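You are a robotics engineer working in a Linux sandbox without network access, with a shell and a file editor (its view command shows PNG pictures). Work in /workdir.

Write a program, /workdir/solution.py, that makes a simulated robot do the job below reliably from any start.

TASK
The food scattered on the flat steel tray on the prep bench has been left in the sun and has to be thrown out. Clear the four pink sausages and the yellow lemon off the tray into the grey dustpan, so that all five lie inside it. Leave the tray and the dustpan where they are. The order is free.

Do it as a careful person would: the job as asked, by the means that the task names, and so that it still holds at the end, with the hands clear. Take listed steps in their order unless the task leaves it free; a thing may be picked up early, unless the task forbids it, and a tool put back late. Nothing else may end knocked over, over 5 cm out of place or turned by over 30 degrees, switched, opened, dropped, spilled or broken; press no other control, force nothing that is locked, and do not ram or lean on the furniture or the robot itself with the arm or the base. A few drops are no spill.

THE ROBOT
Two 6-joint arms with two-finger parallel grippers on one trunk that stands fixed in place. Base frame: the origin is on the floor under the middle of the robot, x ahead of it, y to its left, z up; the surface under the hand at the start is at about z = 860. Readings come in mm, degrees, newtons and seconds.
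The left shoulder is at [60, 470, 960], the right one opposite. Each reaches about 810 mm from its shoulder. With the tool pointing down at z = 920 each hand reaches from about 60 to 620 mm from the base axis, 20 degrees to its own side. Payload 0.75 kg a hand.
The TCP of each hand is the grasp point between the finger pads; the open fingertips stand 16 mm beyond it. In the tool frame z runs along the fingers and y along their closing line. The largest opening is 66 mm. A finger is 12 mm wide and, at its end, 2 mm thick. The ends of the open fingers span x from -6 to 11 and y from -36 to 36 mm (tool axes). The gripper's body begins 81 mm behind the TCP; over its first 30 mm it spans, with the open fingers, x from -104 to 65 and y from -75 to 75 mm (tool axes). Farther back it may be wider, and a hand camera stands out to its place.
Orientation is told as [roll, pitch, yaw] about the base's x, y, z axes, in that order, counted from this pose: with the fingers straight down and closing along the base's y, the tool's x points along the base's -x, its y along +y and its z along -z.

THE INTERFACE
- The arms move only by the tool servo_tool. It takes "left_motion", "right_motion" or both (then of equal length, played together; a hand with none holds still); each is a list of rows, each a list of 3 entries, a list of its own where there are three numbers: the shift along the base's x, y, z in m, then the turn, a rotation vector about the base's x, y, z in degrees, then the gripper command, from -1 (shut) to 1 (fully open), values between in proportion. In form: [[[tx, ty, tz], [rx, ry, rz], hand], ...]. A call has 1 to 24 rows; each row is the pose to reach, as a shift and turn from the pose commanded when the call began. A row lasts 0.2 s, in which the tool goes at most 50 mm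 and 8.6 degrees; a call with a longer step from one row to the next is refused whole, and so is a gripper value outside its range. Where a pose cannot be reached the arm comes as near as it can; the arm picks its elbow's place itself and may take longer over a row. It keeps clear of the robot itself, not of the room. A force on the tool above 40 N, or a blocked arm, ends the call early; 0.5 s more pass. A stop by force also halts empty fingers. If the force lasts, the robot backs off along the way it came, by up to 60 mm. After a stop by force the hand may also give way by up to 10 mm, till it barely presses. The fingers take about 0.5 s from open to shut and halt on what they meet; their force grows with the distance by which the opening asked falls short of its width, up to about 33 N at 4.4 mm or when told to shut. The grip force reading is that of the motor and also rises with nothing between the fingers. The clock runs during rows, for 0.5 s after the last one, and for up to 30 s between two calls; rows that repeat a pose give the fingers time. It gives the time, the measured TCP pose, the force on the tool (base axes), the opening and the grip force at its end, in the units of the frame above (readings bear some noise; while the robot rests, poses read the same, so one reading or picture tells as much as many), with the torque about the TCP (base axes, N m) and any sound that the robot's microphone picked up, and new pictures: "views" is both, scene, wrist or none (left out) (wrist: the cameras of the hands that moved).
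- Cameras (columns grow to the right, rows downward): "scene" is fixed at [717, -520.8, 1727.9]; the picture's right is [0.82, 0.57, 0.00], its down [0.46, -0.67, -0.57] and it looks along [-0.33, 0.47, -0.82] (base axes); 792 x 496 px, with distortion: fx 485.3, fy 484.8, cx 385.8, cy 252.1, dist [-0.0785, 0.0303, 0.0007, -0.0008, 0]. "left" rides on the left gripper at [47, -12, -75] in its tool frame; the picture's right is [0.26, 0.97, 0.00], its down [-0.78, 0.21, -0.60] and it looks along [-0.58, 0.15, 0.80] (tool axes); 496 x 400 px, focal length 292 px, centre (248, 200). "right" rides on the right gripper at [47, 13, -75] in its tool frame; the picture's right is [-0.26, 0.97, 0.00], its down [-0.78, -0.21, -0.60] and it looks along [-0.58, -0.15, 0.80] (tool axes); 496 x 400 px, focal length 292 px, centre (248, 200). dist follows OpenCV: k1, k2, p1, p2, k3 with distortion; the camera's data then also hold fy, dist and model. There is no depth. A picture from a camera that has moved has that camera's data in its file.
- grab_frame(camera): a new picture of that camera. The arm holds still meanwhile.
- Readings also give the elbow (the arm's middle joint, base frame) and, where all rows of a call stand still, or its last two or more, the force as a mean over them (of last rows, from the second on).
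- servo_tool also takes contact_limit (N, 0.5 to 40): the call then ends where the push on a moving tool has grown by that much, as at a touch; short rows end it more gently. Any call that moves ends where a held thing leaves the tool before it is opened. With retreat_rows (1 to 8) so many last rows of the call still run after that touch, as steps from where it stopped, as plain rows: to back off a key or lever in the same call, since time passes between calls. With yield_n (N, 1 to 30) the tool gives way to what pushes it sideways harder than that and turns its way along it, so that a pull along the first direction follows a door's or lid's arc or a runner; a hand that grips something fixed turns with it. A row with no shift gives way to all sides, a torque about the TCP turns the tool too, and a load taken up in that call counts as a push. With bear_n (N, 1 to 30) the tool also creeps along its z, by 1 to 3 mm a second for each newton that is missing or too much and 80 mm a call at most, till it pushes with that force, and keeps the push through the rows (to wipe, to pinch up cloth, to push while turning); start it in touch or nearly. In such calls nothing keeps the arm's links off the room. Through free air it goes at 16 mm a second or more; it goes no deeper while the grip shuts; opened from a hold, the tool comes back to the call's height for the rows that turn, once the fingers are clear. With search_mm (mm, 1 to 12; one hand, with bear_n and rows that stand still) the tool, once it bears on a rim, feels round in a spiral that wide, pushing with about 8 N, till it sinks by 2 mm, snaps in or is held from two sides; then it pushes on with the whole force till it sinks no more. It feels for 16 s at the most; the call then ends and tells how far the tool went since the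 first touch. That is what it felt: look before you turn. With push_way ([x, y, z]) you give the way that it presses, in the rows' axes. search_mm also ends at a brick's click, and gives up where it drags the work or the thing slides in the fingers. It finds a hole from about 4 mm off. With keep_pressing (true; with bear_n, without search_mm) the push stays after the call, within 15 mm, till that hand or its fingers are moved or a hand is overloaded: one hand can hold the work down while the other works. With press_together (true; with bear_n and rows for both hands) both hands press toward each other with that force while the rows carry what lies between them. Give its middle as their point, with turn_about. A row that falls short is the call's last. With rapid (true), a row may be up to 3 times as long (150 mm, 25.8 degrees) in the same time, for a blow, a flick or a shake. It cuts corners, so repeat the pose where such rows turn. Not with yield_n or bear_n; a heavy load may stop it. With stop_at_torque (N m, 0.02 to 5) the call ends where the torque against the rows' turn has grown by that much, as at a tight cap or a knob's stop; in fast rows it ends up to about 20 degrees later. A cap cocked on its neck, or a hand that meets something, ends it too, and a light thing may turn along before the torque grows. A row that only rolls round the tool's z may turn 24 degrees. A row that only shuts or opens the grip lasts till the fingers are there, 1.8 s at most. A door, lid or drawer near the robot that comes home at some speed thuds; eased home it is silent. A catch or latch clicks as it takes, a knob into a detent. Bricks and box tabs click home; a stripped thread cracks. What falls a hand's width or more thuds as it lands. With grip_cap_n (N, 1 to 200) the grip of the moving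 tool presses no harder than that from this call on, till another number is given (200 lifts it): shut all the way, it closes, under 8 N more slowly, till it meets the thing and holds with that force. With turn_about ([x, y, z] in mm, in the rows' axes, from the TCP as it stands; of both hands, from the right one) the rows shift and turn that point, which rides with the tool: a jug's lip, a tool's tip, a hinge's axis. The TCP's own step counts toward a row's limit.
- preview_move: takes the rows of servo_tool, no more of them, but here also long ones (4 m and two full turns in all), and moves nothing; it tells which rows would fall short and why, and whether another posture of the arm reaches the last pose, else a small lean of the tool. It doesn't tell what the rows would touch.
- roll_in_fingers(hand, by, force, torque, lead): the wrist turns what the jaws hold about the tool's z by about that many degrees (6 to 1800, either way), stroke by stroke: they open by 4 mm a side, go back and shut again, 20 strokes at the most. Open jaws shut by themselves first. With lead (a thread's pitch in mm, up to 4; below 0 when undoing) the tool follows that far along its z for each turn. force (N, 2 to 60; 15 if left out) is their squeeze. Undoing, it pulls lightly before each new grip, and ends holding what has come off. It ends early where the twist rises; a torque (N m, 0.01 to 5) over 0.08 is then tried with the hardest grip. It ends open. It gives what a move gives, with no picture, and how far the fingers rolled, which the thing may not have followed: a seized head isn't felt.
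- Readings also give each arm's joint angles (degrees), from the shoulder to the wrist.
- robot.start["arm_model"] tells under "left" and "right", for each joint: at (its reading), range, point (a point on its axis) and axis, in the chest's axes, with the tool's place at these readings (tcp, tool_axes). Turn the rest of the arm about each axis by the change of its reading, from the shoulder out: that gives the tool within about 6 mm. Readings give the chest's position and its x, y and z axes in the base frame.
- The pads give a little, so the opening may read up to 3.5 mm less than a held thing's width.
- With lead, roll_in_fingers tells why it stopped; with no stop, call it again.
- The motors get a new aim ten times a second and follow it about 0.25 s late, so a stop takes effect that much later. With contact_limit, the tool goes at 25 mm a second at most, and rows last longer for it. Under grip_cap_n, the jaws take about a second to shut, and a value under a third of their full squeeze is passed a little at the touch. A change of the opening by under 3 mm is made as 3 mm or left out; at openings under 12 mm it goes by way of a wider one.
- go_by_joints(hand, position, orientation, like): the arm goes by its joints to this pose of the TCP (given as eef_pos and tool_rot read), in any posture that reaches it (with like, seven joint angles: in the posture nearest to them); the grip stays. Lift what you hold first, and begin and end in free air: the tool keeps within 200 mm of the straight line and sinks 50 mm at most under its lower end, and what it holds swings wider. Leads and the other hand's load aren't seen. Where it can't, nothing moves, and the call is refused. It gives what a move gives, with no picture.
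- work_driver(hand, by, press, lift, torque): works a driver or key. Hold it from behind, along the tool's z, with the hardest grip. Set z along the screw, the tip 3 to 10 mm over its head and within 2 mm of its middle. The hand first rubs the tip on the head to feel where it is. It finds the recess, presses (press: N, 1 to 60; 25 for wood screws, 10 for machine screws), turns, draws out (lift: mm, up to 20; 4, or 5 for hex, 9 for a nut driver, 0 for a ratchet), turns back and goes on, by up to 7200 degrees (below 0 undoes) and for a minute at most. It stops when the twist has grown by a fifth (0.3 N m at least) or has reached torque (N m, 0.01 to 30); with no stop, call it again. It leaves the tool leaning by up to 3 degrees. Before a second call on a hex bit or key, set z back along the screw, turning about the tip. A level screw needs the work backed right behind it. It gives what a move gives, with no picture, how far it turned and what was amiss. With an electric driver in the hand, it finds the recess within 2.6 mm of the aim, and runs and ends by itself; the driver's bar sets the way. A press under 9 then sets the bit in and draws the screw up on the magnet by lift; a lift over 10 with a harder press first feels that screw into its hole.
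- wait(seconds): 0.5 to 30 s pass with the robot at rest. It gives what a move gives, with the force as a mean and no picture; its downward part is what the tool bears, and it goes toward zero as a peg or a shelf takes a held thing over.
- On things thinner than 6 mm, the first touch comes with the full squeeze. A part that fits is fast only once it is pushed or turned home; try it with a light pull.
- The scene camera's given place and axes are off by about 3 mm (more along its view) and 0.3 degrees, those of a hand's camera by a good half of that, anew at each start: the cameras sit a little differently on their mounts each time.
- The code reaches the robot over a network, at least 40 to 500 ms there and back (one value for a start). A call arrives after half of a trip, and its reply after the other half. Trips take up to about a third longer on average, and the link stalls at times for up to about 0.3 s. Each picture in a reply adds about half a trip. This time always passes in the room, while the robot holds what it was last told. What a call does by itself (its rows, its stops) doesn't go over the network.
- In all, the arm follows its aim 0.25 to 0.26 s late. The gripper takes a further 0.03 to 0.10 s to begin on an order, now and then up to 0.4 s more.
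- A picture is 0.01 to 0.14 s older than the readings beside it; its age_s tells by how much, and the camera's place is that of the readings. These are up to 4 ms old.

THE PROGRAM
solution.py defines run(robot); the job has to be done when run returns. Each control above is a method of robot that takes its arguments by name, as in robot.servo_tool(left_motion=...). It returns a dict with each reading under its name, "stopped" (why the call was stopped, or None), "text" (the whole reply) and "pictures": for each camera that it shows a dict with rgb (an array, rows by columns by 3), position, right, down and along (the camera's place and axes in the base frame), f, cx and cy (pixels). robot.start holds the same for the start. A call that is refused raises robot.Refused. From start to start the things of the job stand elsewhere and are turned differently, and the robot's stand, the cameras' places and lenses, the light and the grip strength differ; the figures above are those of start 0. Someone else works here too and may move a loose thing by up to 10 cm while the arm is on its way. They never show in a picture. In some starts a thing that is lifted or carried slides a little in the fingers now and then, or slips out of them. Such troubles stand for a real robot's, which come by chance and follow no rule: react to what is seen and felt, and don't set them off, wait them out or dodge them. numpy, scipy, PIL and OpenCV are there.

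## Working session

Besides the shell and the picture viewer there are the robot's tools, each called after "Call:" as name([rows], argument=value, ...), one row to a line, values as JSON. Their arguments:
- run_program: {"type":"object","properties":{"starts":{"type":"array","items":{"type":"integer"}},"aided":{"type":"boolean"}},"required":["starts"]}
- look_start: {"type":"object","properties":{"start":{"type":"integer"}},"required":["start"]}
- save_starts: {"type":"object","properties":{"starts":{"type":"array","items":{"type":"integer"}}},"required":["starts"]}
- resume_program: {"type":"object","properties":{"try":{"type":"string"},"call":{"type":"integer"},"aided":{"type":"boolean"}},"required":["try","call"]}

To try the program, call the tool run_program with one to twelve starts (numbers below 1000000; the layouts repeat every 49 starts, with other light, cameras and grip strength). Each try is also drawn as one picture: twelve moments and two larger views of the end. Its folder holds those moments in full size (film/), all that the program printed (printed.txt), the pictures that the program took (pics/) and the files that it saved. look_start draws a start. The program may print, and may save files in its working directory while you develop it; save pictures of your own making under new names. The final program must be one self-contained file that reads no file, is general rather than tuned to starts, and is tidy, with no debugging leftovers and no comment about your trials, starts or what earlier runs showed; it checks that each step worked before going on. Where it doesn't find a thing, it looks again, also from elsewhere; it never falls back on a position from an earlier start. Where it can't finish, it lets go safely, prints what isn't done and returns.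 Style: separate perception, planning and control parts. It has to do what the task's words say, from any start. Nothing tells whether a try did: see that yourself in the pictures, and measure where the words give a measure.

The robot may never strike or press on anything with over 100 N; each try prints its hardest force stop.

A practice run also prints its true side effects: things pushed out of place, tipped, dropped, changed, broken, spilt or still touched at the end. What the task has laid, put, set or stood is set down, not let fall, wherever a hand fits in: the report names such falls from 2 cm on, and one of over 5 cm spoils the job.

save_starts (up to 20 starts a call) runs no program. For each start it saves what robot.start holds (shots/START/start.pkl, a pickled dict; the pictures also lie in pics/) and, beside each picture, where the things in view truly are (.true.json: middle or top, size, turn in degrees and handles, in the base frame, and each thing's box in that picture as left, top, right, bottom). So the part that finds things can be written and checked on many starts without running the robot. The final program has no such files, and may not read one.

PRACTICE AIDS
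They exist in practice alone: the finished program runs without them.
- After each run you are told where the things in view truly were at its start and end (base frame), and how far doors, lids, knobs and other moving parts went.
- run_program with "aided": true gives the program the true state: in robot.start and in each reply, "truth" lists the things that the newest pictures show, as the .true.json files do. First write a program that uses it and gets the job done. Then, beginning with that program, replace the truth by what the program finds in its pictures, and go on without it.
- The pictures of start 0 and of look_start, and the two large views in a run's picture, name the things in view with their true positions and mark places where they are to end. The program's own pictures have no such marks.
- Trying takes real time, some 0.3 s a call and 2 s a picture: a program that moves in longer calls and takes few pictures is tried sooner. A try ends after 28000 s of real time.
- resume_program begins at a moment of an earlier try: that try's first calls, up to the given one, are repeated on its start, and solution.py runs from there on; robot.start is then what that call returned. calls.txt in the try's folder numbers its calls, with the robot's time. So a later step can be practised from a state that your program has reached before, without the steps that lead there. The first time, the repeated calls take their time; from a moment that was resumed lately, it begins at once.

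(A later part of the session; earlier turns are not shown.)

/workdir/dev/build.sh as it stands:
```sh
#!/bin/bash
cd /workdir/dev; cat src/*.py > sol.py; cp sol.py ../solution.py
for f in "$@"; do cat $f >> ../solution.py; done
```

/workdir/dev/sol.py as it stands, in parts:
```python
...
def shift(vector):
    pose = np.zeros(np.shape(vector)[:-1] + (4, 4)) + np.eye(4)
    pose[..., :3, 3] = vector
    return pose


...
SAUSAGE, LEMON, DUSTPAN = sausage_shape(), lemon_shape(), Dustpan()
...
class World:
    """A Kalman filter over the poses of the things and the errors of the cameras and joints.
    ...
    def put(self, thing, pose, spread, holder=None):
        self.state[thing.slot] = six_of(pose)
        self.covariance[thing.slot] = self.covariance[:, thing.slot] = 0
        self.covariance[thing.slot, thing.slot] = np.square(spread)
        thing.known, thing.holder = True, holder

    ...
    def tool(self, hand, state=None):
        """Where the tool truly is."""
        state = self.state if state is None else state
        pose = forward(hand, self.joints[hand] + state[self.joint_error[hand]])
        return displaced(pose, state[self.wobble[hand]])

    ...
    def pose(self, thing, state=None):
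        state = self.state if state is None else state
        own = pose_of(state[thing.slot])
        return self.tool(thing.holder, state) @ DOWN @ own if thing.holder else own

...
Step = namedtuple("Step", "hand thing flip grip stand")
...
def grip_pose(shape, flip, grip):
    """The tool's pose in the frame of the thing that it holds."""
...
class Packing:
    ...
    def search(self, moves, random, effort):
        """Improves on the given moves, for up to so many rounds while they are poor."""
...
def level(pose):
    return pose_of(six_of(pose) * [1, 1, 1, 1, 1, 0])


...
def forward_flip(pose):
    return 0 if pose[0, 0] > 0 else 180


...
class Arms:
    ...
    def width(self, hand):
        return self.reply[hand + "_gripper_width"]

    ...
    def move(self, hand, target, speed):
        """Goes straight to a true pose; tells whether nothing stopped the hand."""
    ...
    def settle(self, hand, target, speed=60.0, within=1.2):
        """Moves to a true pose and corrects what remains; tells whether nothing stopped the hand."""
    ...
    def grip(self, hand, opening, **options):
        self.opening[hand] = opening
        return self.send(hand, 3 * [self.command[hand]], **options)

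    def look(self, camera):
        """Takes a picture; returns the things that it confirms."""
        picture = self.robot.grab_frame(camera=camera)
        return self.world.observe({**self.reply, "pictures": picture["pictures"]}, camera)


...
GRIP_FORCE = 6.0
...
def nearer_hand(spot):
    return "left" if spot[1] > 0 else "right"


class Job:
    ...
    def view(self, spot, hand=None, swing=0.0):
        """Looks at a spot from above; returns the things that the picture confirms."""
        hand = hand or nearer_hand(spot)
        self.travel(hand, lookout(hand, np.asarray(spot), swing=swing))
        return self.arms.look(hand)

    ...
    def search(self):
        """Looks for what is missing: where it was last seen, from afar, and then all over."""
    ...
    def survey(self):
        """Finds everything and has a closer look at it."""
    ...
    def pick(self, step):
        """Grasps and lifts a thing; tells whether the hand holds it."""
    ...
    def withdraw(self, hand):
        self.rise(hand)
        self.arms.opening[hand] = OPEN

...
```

View /workdir/dev/m0.png

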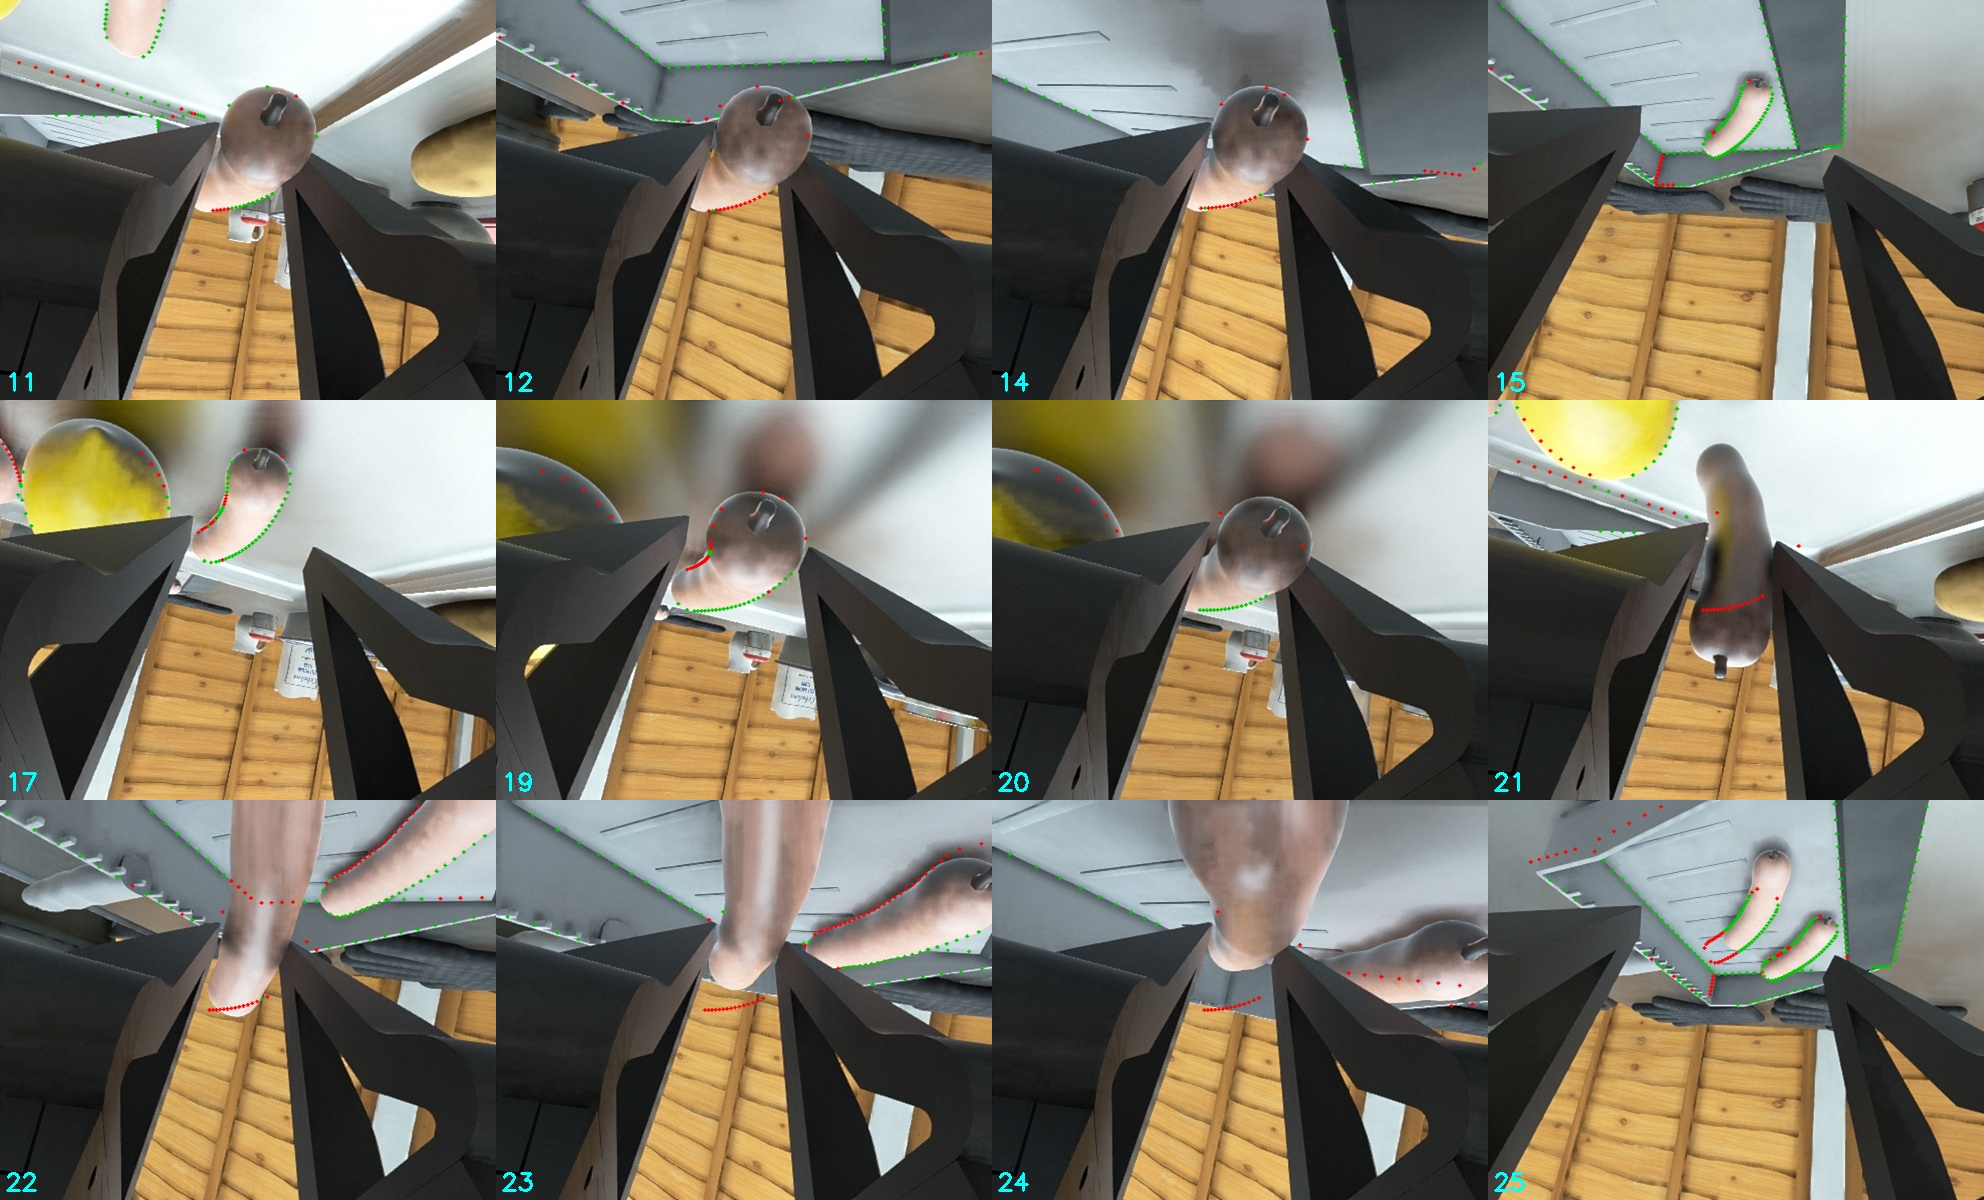

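```bash
cd /workdir/dev; cat > x4.py <<'EOF'


def run(robot):
    global GRIP_FORCE
    job = Job(robot); job.survey(); w = job.world; a = job.arms
    sau = sorted(w.food[1:], key=lambda t: w.pose(t)[1, 3])
    for th, cap in zip(sau, (7.5, 9.5, 12, 16)):
        h = nearer_hand(w.pose(th)[:3, 3]); GRIP_FORCE = cap
        for s in (26, 36):
            for _ in range(3):
                job.search(); flip = forward_flip(w.pose(th))
                step = Step(h, th, flip, grip_pose(SAUSAGE, flip, np.array([s, 40, 0.])), None)
                if job.pick(step): break
            else: continue
            t0 = w.tool(h); rest = level(w.pose(th)); f = a.reply[h + '_finger_force']
            a.move(h, shift(70 * Z) @ t0, 80); a.move(h, shift([40, 0, 70]) @ t0, 110); a.move(h, shift(70 * Z) @ t0, 110); r = robot.wait(seconds=5)
            r = robot.grab_frame(camera='scene'); a.look(h)
            print(cap, s, 'force', f, 'width', a.width(h), [(t['centre'], t.get('tilt')) for t in r['truth'] if t['name'] == 'sausage' and t['centre'][2] > 890])
            a.settle(h, shift(2 * Z) @ t0); a.grip(h, 34); w.put(th, rest, World.RESTING); job.withdraw(h); job.view(rest[:3, 3], h)
EOF
./build.sh trace.py x4.py
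```

```text
(no output)
```

Call:
run_program(starts=[0,5], aided=true)

```text
start 0: the program ran to its end; ended at 366 s after 200 calls; force stops 0; side effects: none; picture: runs/013_start0/film.png
truly, at the start (base frame, mm): lemon middle [340.0, -15.0, 892.0], turned 0.0 degrees; dustpan middle [635.0, -61.0, 892.0], turned 93.0 degrees; sausage middle [350.0, -140.0, 876.0], turned 2.0 degrees; sausage middle [360.0, -80.0, 876.0], turned -2.0 degrees; sausage middle [345.0, 45.0, 876.0], turned 2.0 degrees; sausage middle [350.0, 100.0, 876.0], turned 0.0 degrees; steel tray middle [350.0, -20.0, 870.0], turned -90.0 degrees; potato middle [370.0, 280.0, 886.0], turned 0.0 degrees
truly, at the end (base frame, mm): lemon middle [340.0, -15.0, 892.0], turned 0.0 degrees; dustpan middle [635.0, -61.0, 892.0], turned 93.0 degrees; sausage middle [350.0, -138.0, 876.0], turned 7.0 degrees; sausage middle [361.0, -75.0, 876.0], turned 1.0 degrees; sausage middle [344.0, 54.0, 876.0], turned 5.0 degrees; sausage middle [349.0, 104.0, 876.0], turned 2.0 degrees; steel tray middle [350.0, -20.0, 870.0], turned -90.0 degrees; potato middle [370.0, 280.0, 886.0], turned 0.0 degrees; small enamel baking dish middle [625.0, 325.0, 890.0], turned 0.0 degrees
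truly, parts that move: middle bench drawer slides from 0 (shut) to 360 (open) mm: 0 at the start, 0 to 0 on the way, 0 at the end
7.5 26 force 5.9 width 24.1 [([351.0, -138.0, 947.0], 1)]
7.5 36 force 4.6 width 23.0 [([339.0, -139.0, 923.0], 61)]
9.5 26 force 7.0 width 23.7 [([360.0, -75.0, 948.0], 0)]
9.5 36 force 6.8 width 23.4 [([361.0, -71.0, 948.0], 0)]
12 26 force 9.4 width 23.4 [([345.0, 49.0, 948.0], 1)]
12 36 force 9.4 width 22.9 [([345.0, 53.0, 948.0], 0)]
16 26 force 14.3 width 22.2 [([350.0, 101.0, 948.0], 1)]
16 36 force 15.4 width 21.8 [([350.0, 103.0, 947.0], 0)]

start 5: the program ran to its end; ended at 326 s after 200 calls; force stops 0; side effects: none; picture: runs/013_start5/film.png
truly, at the start (base frame, mm): lemon middle [340.0, 35.0, 892.0], turned 0.0 degrees; dustpan middle [659.0, 111.0, 892.0], turned -93.0 degrees; sausage middle [350.0, -90.0, 876.0], turned 2.0 degrees; sausage middle [360.0, -30.0, 876.0], turned -2.0 degrees; sausage middle [345.0, 95.0, 876.0], turned 2.0 degrees; sausage middle [350.0, 150.0, 876.0], turned 0.0 degrees; steel tray middle [350.0, 30.0, 870.0], turned -90.0 degrees; potato middle [370.0, 330.0, 886.0], turned 0.0 degrees
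truly, at the end (base frame, mm): lemon middle [340.0, 35.0, 892.0], turned 0.0 degrees; dustpan middle [659.0, 111.0, 892.0], turned -93.0 degrees; sausage middle [285.0, -120.0, 876.0], turned 6.0 degrees; sausage middle [362.0, -25.0, 876.0], turned 0.0 degrees; sausage middle [344.0, 101.0, 876.0], turned 5.0 degrees; sausage middle [350.0, 155.0, 876.0], turned 2.0 degrees; steel tray middle [350.0, 30.0, 870.0], turned -90.0 degrees; potato middle [370.0, 330.0, 886.0], turned 0.0 degrees; small enamel baking dish middle [625.0, 375.0, 890.0], turned 0.0 degrees
7.5 26 force 5.0 width 24.0 [([286.0, -119.0, 946.0], 3)]
7.5 36 force 4.5 width 23.0 [([279.0, -117.0, 926.0], 45)]
9.5 26 force 7.5 width 23.6 [([362.0, -28.0, 947.0], 0)]
9.5 36 force 8.1 width 23.5 [([363.0, -25.0, 947.0], 1)]
12 26 force 10.5 width 23.1 [([348.0, 98.0, 949.0], 0)]
12 36 force 11.1 width 23.0 [([345.0, 100.0, 948.0], 0)]
16 26 force 13.8 width 22.8 [([351.0, 151.0, 949.0], 1)]
16 36 force 14.4 width 22.6 [([349.0, 155.0, 949.0], 0)]
```

```bash
cd /workdir/dev; ls; wc -l src/*; cat build.sh; cat src/10_geometry.py src/20_shapes.py
```

```text
a.pk
a.pkl
a.txt
an1.py
an2.py
an3.py
an4.py
an5.py
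b.pk
b.pkl
b.txt
ba.pkl
ba.py
base.py
build.sh
col.py
dbg.py
e1.py
e2.py
e3.py
e4.py
ends.py
eng0.py
fing.py
kin.py
m0.png
m1.png
o1.txt
o2.txt
ortho.py
ph.py
plan0.py
rp.py
sh.py
shapes0.py
sol.py
src
src_v1
summ.py
t1.py
t2.py
t3.py
t4.py
t5.py
t6.py
t7.py
t8.py
t9.py
trace.py
util.py
x1.py
x2.py
x3.py
x4.py
  129 src/10_geometry.py
  161 src/20_shapes.py
  439 src/30_perception.py
  347 src/40_planning.py
  102 src/50_control.py
  214 src/60_job.py
 1392 total
#!/bin/bash
cd /workdir/dev; cat src/*.py > sol.py; cp sol.py ../solution.py
for f in "$@"; do cat $f >> ../solution.py; done
"""Clears four sausages and a lemon off a tray into a dustpan.

Lengths are in mm, angles in degrees, and poses are 4 x 4 matrices in the base frame.
The parts: geometry, shapes, perception, planning, control and the job itself.
"""
from collections import namedtuple
from itertools import product

import cv2
import numpy as np
from scipy.ndimage import map_coordinates
from scipy.spatial.transform import Rotation

# ================================================================ geometry

BENCH = 860.0
HANDS = ("left", "right")
SIDE = {"left": 1, "right": -1}
OTHER = {"left": "right", "right": "left"}
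UPPER_ARM, FOREARM, WRIST_TO_TCP = np.hypot(300.0, 60.0), 300.0, 200.0
OPEN = 66.0
X, Y, Z = np.eye(3)
DOWN = np.diag([-1.0, 1.0, -1.0, 1.0])


def norm(v):
    return np.sqrt(np.einsum("...i,...i", v, v))


def unit(v):
    return v / np.maximum(norm(v), 1e-9)[..., None]


def ramp(value, zero, one):
    return np.clip((value - zero) / (one - zero), 0, 1)


def turn(axis, angle):
    """Rotation about the x, y or z axis (0, 1 or 2); the angle may be an array."""
    cos, sin = np.cos(np.radians(angle)), np.sin(np.radians(angle))
    i, j = (axis + 1) % 3, (axis + 2) % 3
    pose = np.zeros(np.shape(angle) + (4, 4)) + np.eye(4)
    pose[..., i, i], pose[..., i, j], pose[..., j, i], pose[..., j, j] = cos, -sin, sin, cos
    return pose


def shift(vector):
    pose = np.zeros(np.shape(vector)[:-1] + (4, 4)) + np.eye(4)
    pose[..., :3, 3] = vector
    return pose


def pose_of(six):
    """The pose given by x, y, z, yaw, pitch and roll."""
    six = np.asarray(six, float)
    return shift(six[..., :3]) @ turn(2, six[..., 3]) @ turn(1, six[..., 4]) @ turn(0, six[..., 5])


def six_of(pose):
    return np.r_[pose[:3, 3], Rotation.from_matrix(pose[:3, :3]).as_euler("ZYX", degrees=True)]


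def tool_pose(position, heading=0.0, pitch=0.0):
    """Fingers down, then pitched outward towards the heading."""
    return pose_of([*position, heading, -pitch, 0.0]) @ DOWN


def inverse(pose):
    return np.linalg.inv(pose)


def carry(pose, points):
    return points @ np.swapaxes(pose[..., :3, :3], -1, -2) + pose[..., None, :3, 3]


def difference(start, end):
    """Shift and rotation vector, along the base's axes, that lead from start to end."""
    spin = Rotation.from_matrix(end[:3, :3] @ start[:3, :3].T).as_rotvec(degrees=True)
    return np.r_[end[:3, 3] - start[:3, 3], spin]


def displaced(pose, change):
    moved = shift(pose[:3, 3] + change[:3])
    moved[:3, :3] = Rotation.from_rotvec(change[3:], degrees=True).as_matrix() @ pose[:3, :3]
    return moved


def between(start, end, longest, widest):
    """Even steps from start to end, none longer or turning wider than given."""
    change = difference(start, end)
    count = int(max(norm(change[:3]) / longest, norm(change[3:]) / widest)) + 1
    return [displaced(start, change * (step + 1) / count) for step in range(count)]


def shoulder_at(side):
    return np.multiply.outer(side, 470 * Y) + [60, 0, 960]


def forward(hand, joints):
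    """The tool's pose at these six joint angles."""
    waist, shoulder, elbow, twist, bend, roll = joints
    return (shift(shoulder_at(SIDE[hand])) @ turn(2, waist) @ turn(1, shoulder) @ shift(UPPER_ARM * Z)
            @ turn(1, elbow - 90) @ shift(FOREARM * X) @ turn(0, twist) @ turn(1, bend)
            @ turn(0, roll) @ shift(WRIST_TO_TCP * X) @ turn(1, 90))


def wrist_offset(side, tool):
    return tool[..., :3, 3] - WRIST_TO_TCP * tool[..., :3, 2] - shoulder_at(side)


def joints_of(hand, tool):
    """The joint angles, elbow up, that give this pose of the tool."""
    x, y, z = np.moveaxis(wrist_offset(SIDE[hand], tool), -1, 0)
    cosine = (x * x + y * y + z * z - UPPER_ARM ** 2 - FOREARM ** 2) / (2 * UPPER_ARM * FOREARM)
    elbow = np.arccos(np.clip(cosine, -1, 1))
    rise = np.arctan2(FOREARM * np.sin(elbow), UPPER_ARM + FOREARM * np.cos(elbow))
    arm = np.degrees([np.arctan2(y, x), np.arctan2(np.hypot(x, y), z) - rise, elbow])
    m = turn(1, 90 - arm[1] - arm[2]) @ turn(2, -arm[0]) @ tool @ turn(1, -90)
    wrist = np.degrees([np.arctan2(m[..., 1, 0], -m[..., 2, 0]),
                        np.arccos(np.clip(m[..., 0, 0], -1, 1)),
                        np.arctan2(m[..., 0, 1], m[..., 0, 2])])
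    return np.moveaxis(np.concatenate([arm, wrist]), 0, -1)


def read_pose(reply, hand):
    roll, pitch, yaw = reply[hand + "_tool_rot"]
    return pose_of([*reply[hand + "_eef_pos"], yaw, pitch, roll]) @ DOWN


# ================================================================ shapes

DARK, PINK, YELLOW = range(3)
TRAY_FLOOR, TRAY_RIM = BENCH + 4.0, BENCH + 20.0


class Food:
    """A body of round sections along its x axis, which may be bent sideways."""

    def __init__(self, name, signal, x, radii, bend, core):
        self.name, self.signal, self.radii, self.bend = name, signal, radii, bend
        self.radius, self.length = radii.max(), np.abs(x).max()
        self.spine = self.centre_line(x)
        self.core = self.centre_line(np.linspace(-core, core, 7))
        self.tangent = unit(np.gradient(self.spine, axis=0))
        run, rise = unit(np.c_[np.gradient(x), np.gradient(radii)]).T
        self.outward, self.endward = np.maximum(run, 1e-3), -rise
        self.inner = np.minimum(radii * run, np.minimum(x - x[0], x[-1] - x))

    def centre_line(self, x):
        x = np.asarray(x, float)
        return np.stack([x, self.bend * (0.4 - (x / self.length) ** 2), 0 * x], -1)

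    def gap(self, points):
        """Distance of points, given in the body's frame, from its surface."""
        end = self.core[-1, 0]
        return norm(points - self.centre_line(np.clip(points[..., 0], -end, end))) - self.radius

    def outline(self, eye):
        """Points of the silhouette seen from the eye, and their outward normals."""
        sight, across = eye - self.spine, np.cross(Z, self.tangent)
        a, b = (sight * across).sum(-1), sight[:, 2]
        lean = self.endward / self.outward * (sight * self.tangent).sum(-1)
        cosine = (self.radii - lean) / np.hypot(a, b)
        angle = np.arctan2(b, a) + np.array([[-1], [1]]) * np.arccos(np.clip(cosine, -1, 1))
        radial = np.cos(angle)[..., None] * across + np.sin(angle)[..., None] * Z
        points = self.spine + self.radii[:, None] * radial
        normals = self.outward[:, None] * radial + self.endward[:, None] * self.tangent
        on = np.abs(cosine) < 1
        return points[:, on].reshape(-1, 3), normals[:, on].reshape(-1, 3)

    def hides(self, eye, points):
        rays, centres = points - eye, self.spine - eye
        depth = unit(rays) @ centres.T
        miss = np.sqrt(np.maximum(norm(centres) ** 2 - depth ** 2, 0))
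        return ((miss < self.inner - 0.7) & (depth < norm(rays)[:, None])).any(1)


def sausage_shape():
    angle = np.radians(np.arange(4, 90, 12.0))
    end, cap = 47.5 + 9.9 * np.cos(angle), 11.85 * np.sin(angle)
    middle = np.linspace(-47.5, 47.5, 23)
    return Food("sausage", PINK, np.r_[-end, middle, end[::-1]],
                np.r_[cap, np.full(len(middle), 11.85), cap[::-1]], bend=8.9, core=49.0)


def lemon_shape():
    angle = np.radians(np.arange(3, 180, 4.5))
    return Food("lemon", YELLOW, -39.2 * np.cos(angle), 28.3 * np.sin(angle), bend=0.0, core=16.0)


class Wireframe:
    """Straight edges, each bounding a dark face: (start, end, way out of it, normal, count)."""
    signal = DARK

    def __init__(self, edges):
        samples = [(point, unit(np.subtract(end, start)), out, face)
                   for start, end, out, face, count in edges
                   for point in np.linspace(start, end, count + 2)[1:-1]]
        self.points, self.tangent, self.out, self.face = map(np.array, zip(*samples))

    def outline(self, eye):
        sight = unit(eye - self.points)
        normals = unit(np.cross(self.tangent, sight))
        normals *= np.sign((normals * self.out).sum(-1))[:, None]
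        facing = (sight * self.face).sum(-1) > 0.05
        return self.points[facing], normals[facing]

    def hides(self, eye, points):
        return np.zeros(len(points), bool)


class Dustpan(Wireframe):
    """x runs from the handle to the lip, and z up from the bench."""
    name = "dustpan"
    BACK, KNEE, LIP, WALL_END, FRONT = -45.5, 6.0, 126.0, 159.0, 171.4
    HALF, WALL, FLOOR, TOP = 122.7, 5.0, 5.0, 48.0
    HANDLE_END, HANDLE_HALF, HANDLE_TOP, COMB = -172.0, 12.0, 64.0, 12.0
    LIP_MIDDLE = (LIP + FRONT) / 2 * X

    def __init__(self):
        inside = self.HALF - self.WALL
        edges = [((x, -half, z), (x, half, z), out, face, 24) for x, half, z, out, face in (
            (self.FRONT, 120, 0.5, X, Z), (self.LIP, inside, self.FLOOR, -X, Z),
            (self.BACK + self.WALL, inside, self.FLOOR, -Z, X),
            (self.BACK + self.WALL, inside, self.TOP, Z, X),
            (self.BACK, self.HALF, 0, -Z, -X), (self.BACK, self.HALF, self.TOP, Z, -X))]
        for side in (-1, 1):
            y = side * self.HALF
            edges += [((self.WALL_END - 8, y, 1), (self.FRONT, y, 1), side * Y, Z, 6),
                      ((self.BACK, y, 0), (self.BACK, y, self.TOP), side * Y, -X - side * Y, 8)]
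            for y, face, foot, end in ((side * inside, -side * Y, self.FLOOR, self.LIP),
                                       (side * self.HALF, side * Y, 0, self.WALL_END)):
                knee = (self.KNEE, y, self.TOP)
                edges += [((self.BACK, y, foot), (end, y, foot), -Z, face, 16),
                          ((self.BACK, y, self.TOP), knee, Z, face, 6),
                          (knee, (self.WALL_END, y, 4), Z, face, 16)]
        super().__init__(edges)

    def wall_height(self, x):
        return np.interp(x, [self.KNEE, self.WALL_END], [self.TOP, 4])

    def gaps(self, points):
        """Signed distances of points from the side walls, the back wall and the handle."""
        x, y, z = points[..., 0], np.abs(points[..., 1]), points[..., 2]

        def box(x0, x1, y0, y1, top):
            beyond = np.stack([np.maximum(x0 - x, x - x1), np.maximum(y0 - y, y - y1), z - top], -1)
            return norm(np.maximum(beyond, 0)) + np.minimum(beyond.max(-1), 0)

        return [box(self.BACK, self.WALL_END, self.HALF - self.WALL, self.HALF, self.wall_height(x)),
                box(self.BACK, self.BACK + self.WALL + self.COMB, -99, self.HALF, self.TOP),
                box(self.HANDLE_END, self.BACK + self.WALL, -99, self.HANDLE_HALF, self.HANDLE_TOP)]

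    def hides(self, eye, points):
        rays, hidden = eye - points, np.zeros(len(points), bool)
        side = self.HALF - self.WALL / 2
        for axis, wall in ((0, self.BACK + self.WALL / 2), (1, side), (1, -side)):
            gap = wall - points[:, axis]
            part = gap / np.where(np.abs(rays[:, axis]) < 1e-6, 1e-6, rays[:, axis])
            x, y, z = (points + part[:, None] * rays).T
            hidden |= ((part > 0) & (part < 1) & (np.abs(gap) > self.WALL) & (x > self.BACK - 1)
                       & (x < self.WALL_END) & (np.abs(y) < self.HALF + 1)
                       & (z < self.wall_height(x) + 1))
        return hidden


SAUSAGE, LEMON, DUSTPAN = sausage_shape(), lemon_shape(), Dustpan()
FOOD = [LEMON] + 4 * [SAUSAGE]

# One finger in the tool frame, with y counted outward from its pad.
BLADE = np.array([[8.2, 1.8, 16.9], [15.5, 12.9, -15], [-1, -0.1, 15.8], [-16.6, 4.2, -25],
                  [8.2, -0.1, 15.8], [22, 23, -44], [-28, 7, -55], [24, 0, -55]])
KNUCKLE = np.array([[27, 5, -45], [27, 30, -45], [31, 5, -55], [31, 30, -55],
                    [-28, 7, -55], [0, 45, -55], [24, 0, -64]])


def on_fingers(points, width):
    """These points of one finger, on both fingers at this opening."""
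    outward = points + np.multiply.outer(width / 2, Y)[..., None, :]
    return np.stack([outward, outward * [1, -1, 1]], -3)


def finger_edges(width):
    edges = []
    for side, (tip, back, low_tip, low_back, pad, *_) in zip((1, -1), on_fingers(BLADE, width)):
        edges += [(tip, back, X, -Z, 10), (low_tip, low_back, -X - side * Y, -Z, 10),
                  (pad, low_tip, Z - side * Y, -Z, 4)]
    return Wireframe(edges)
```

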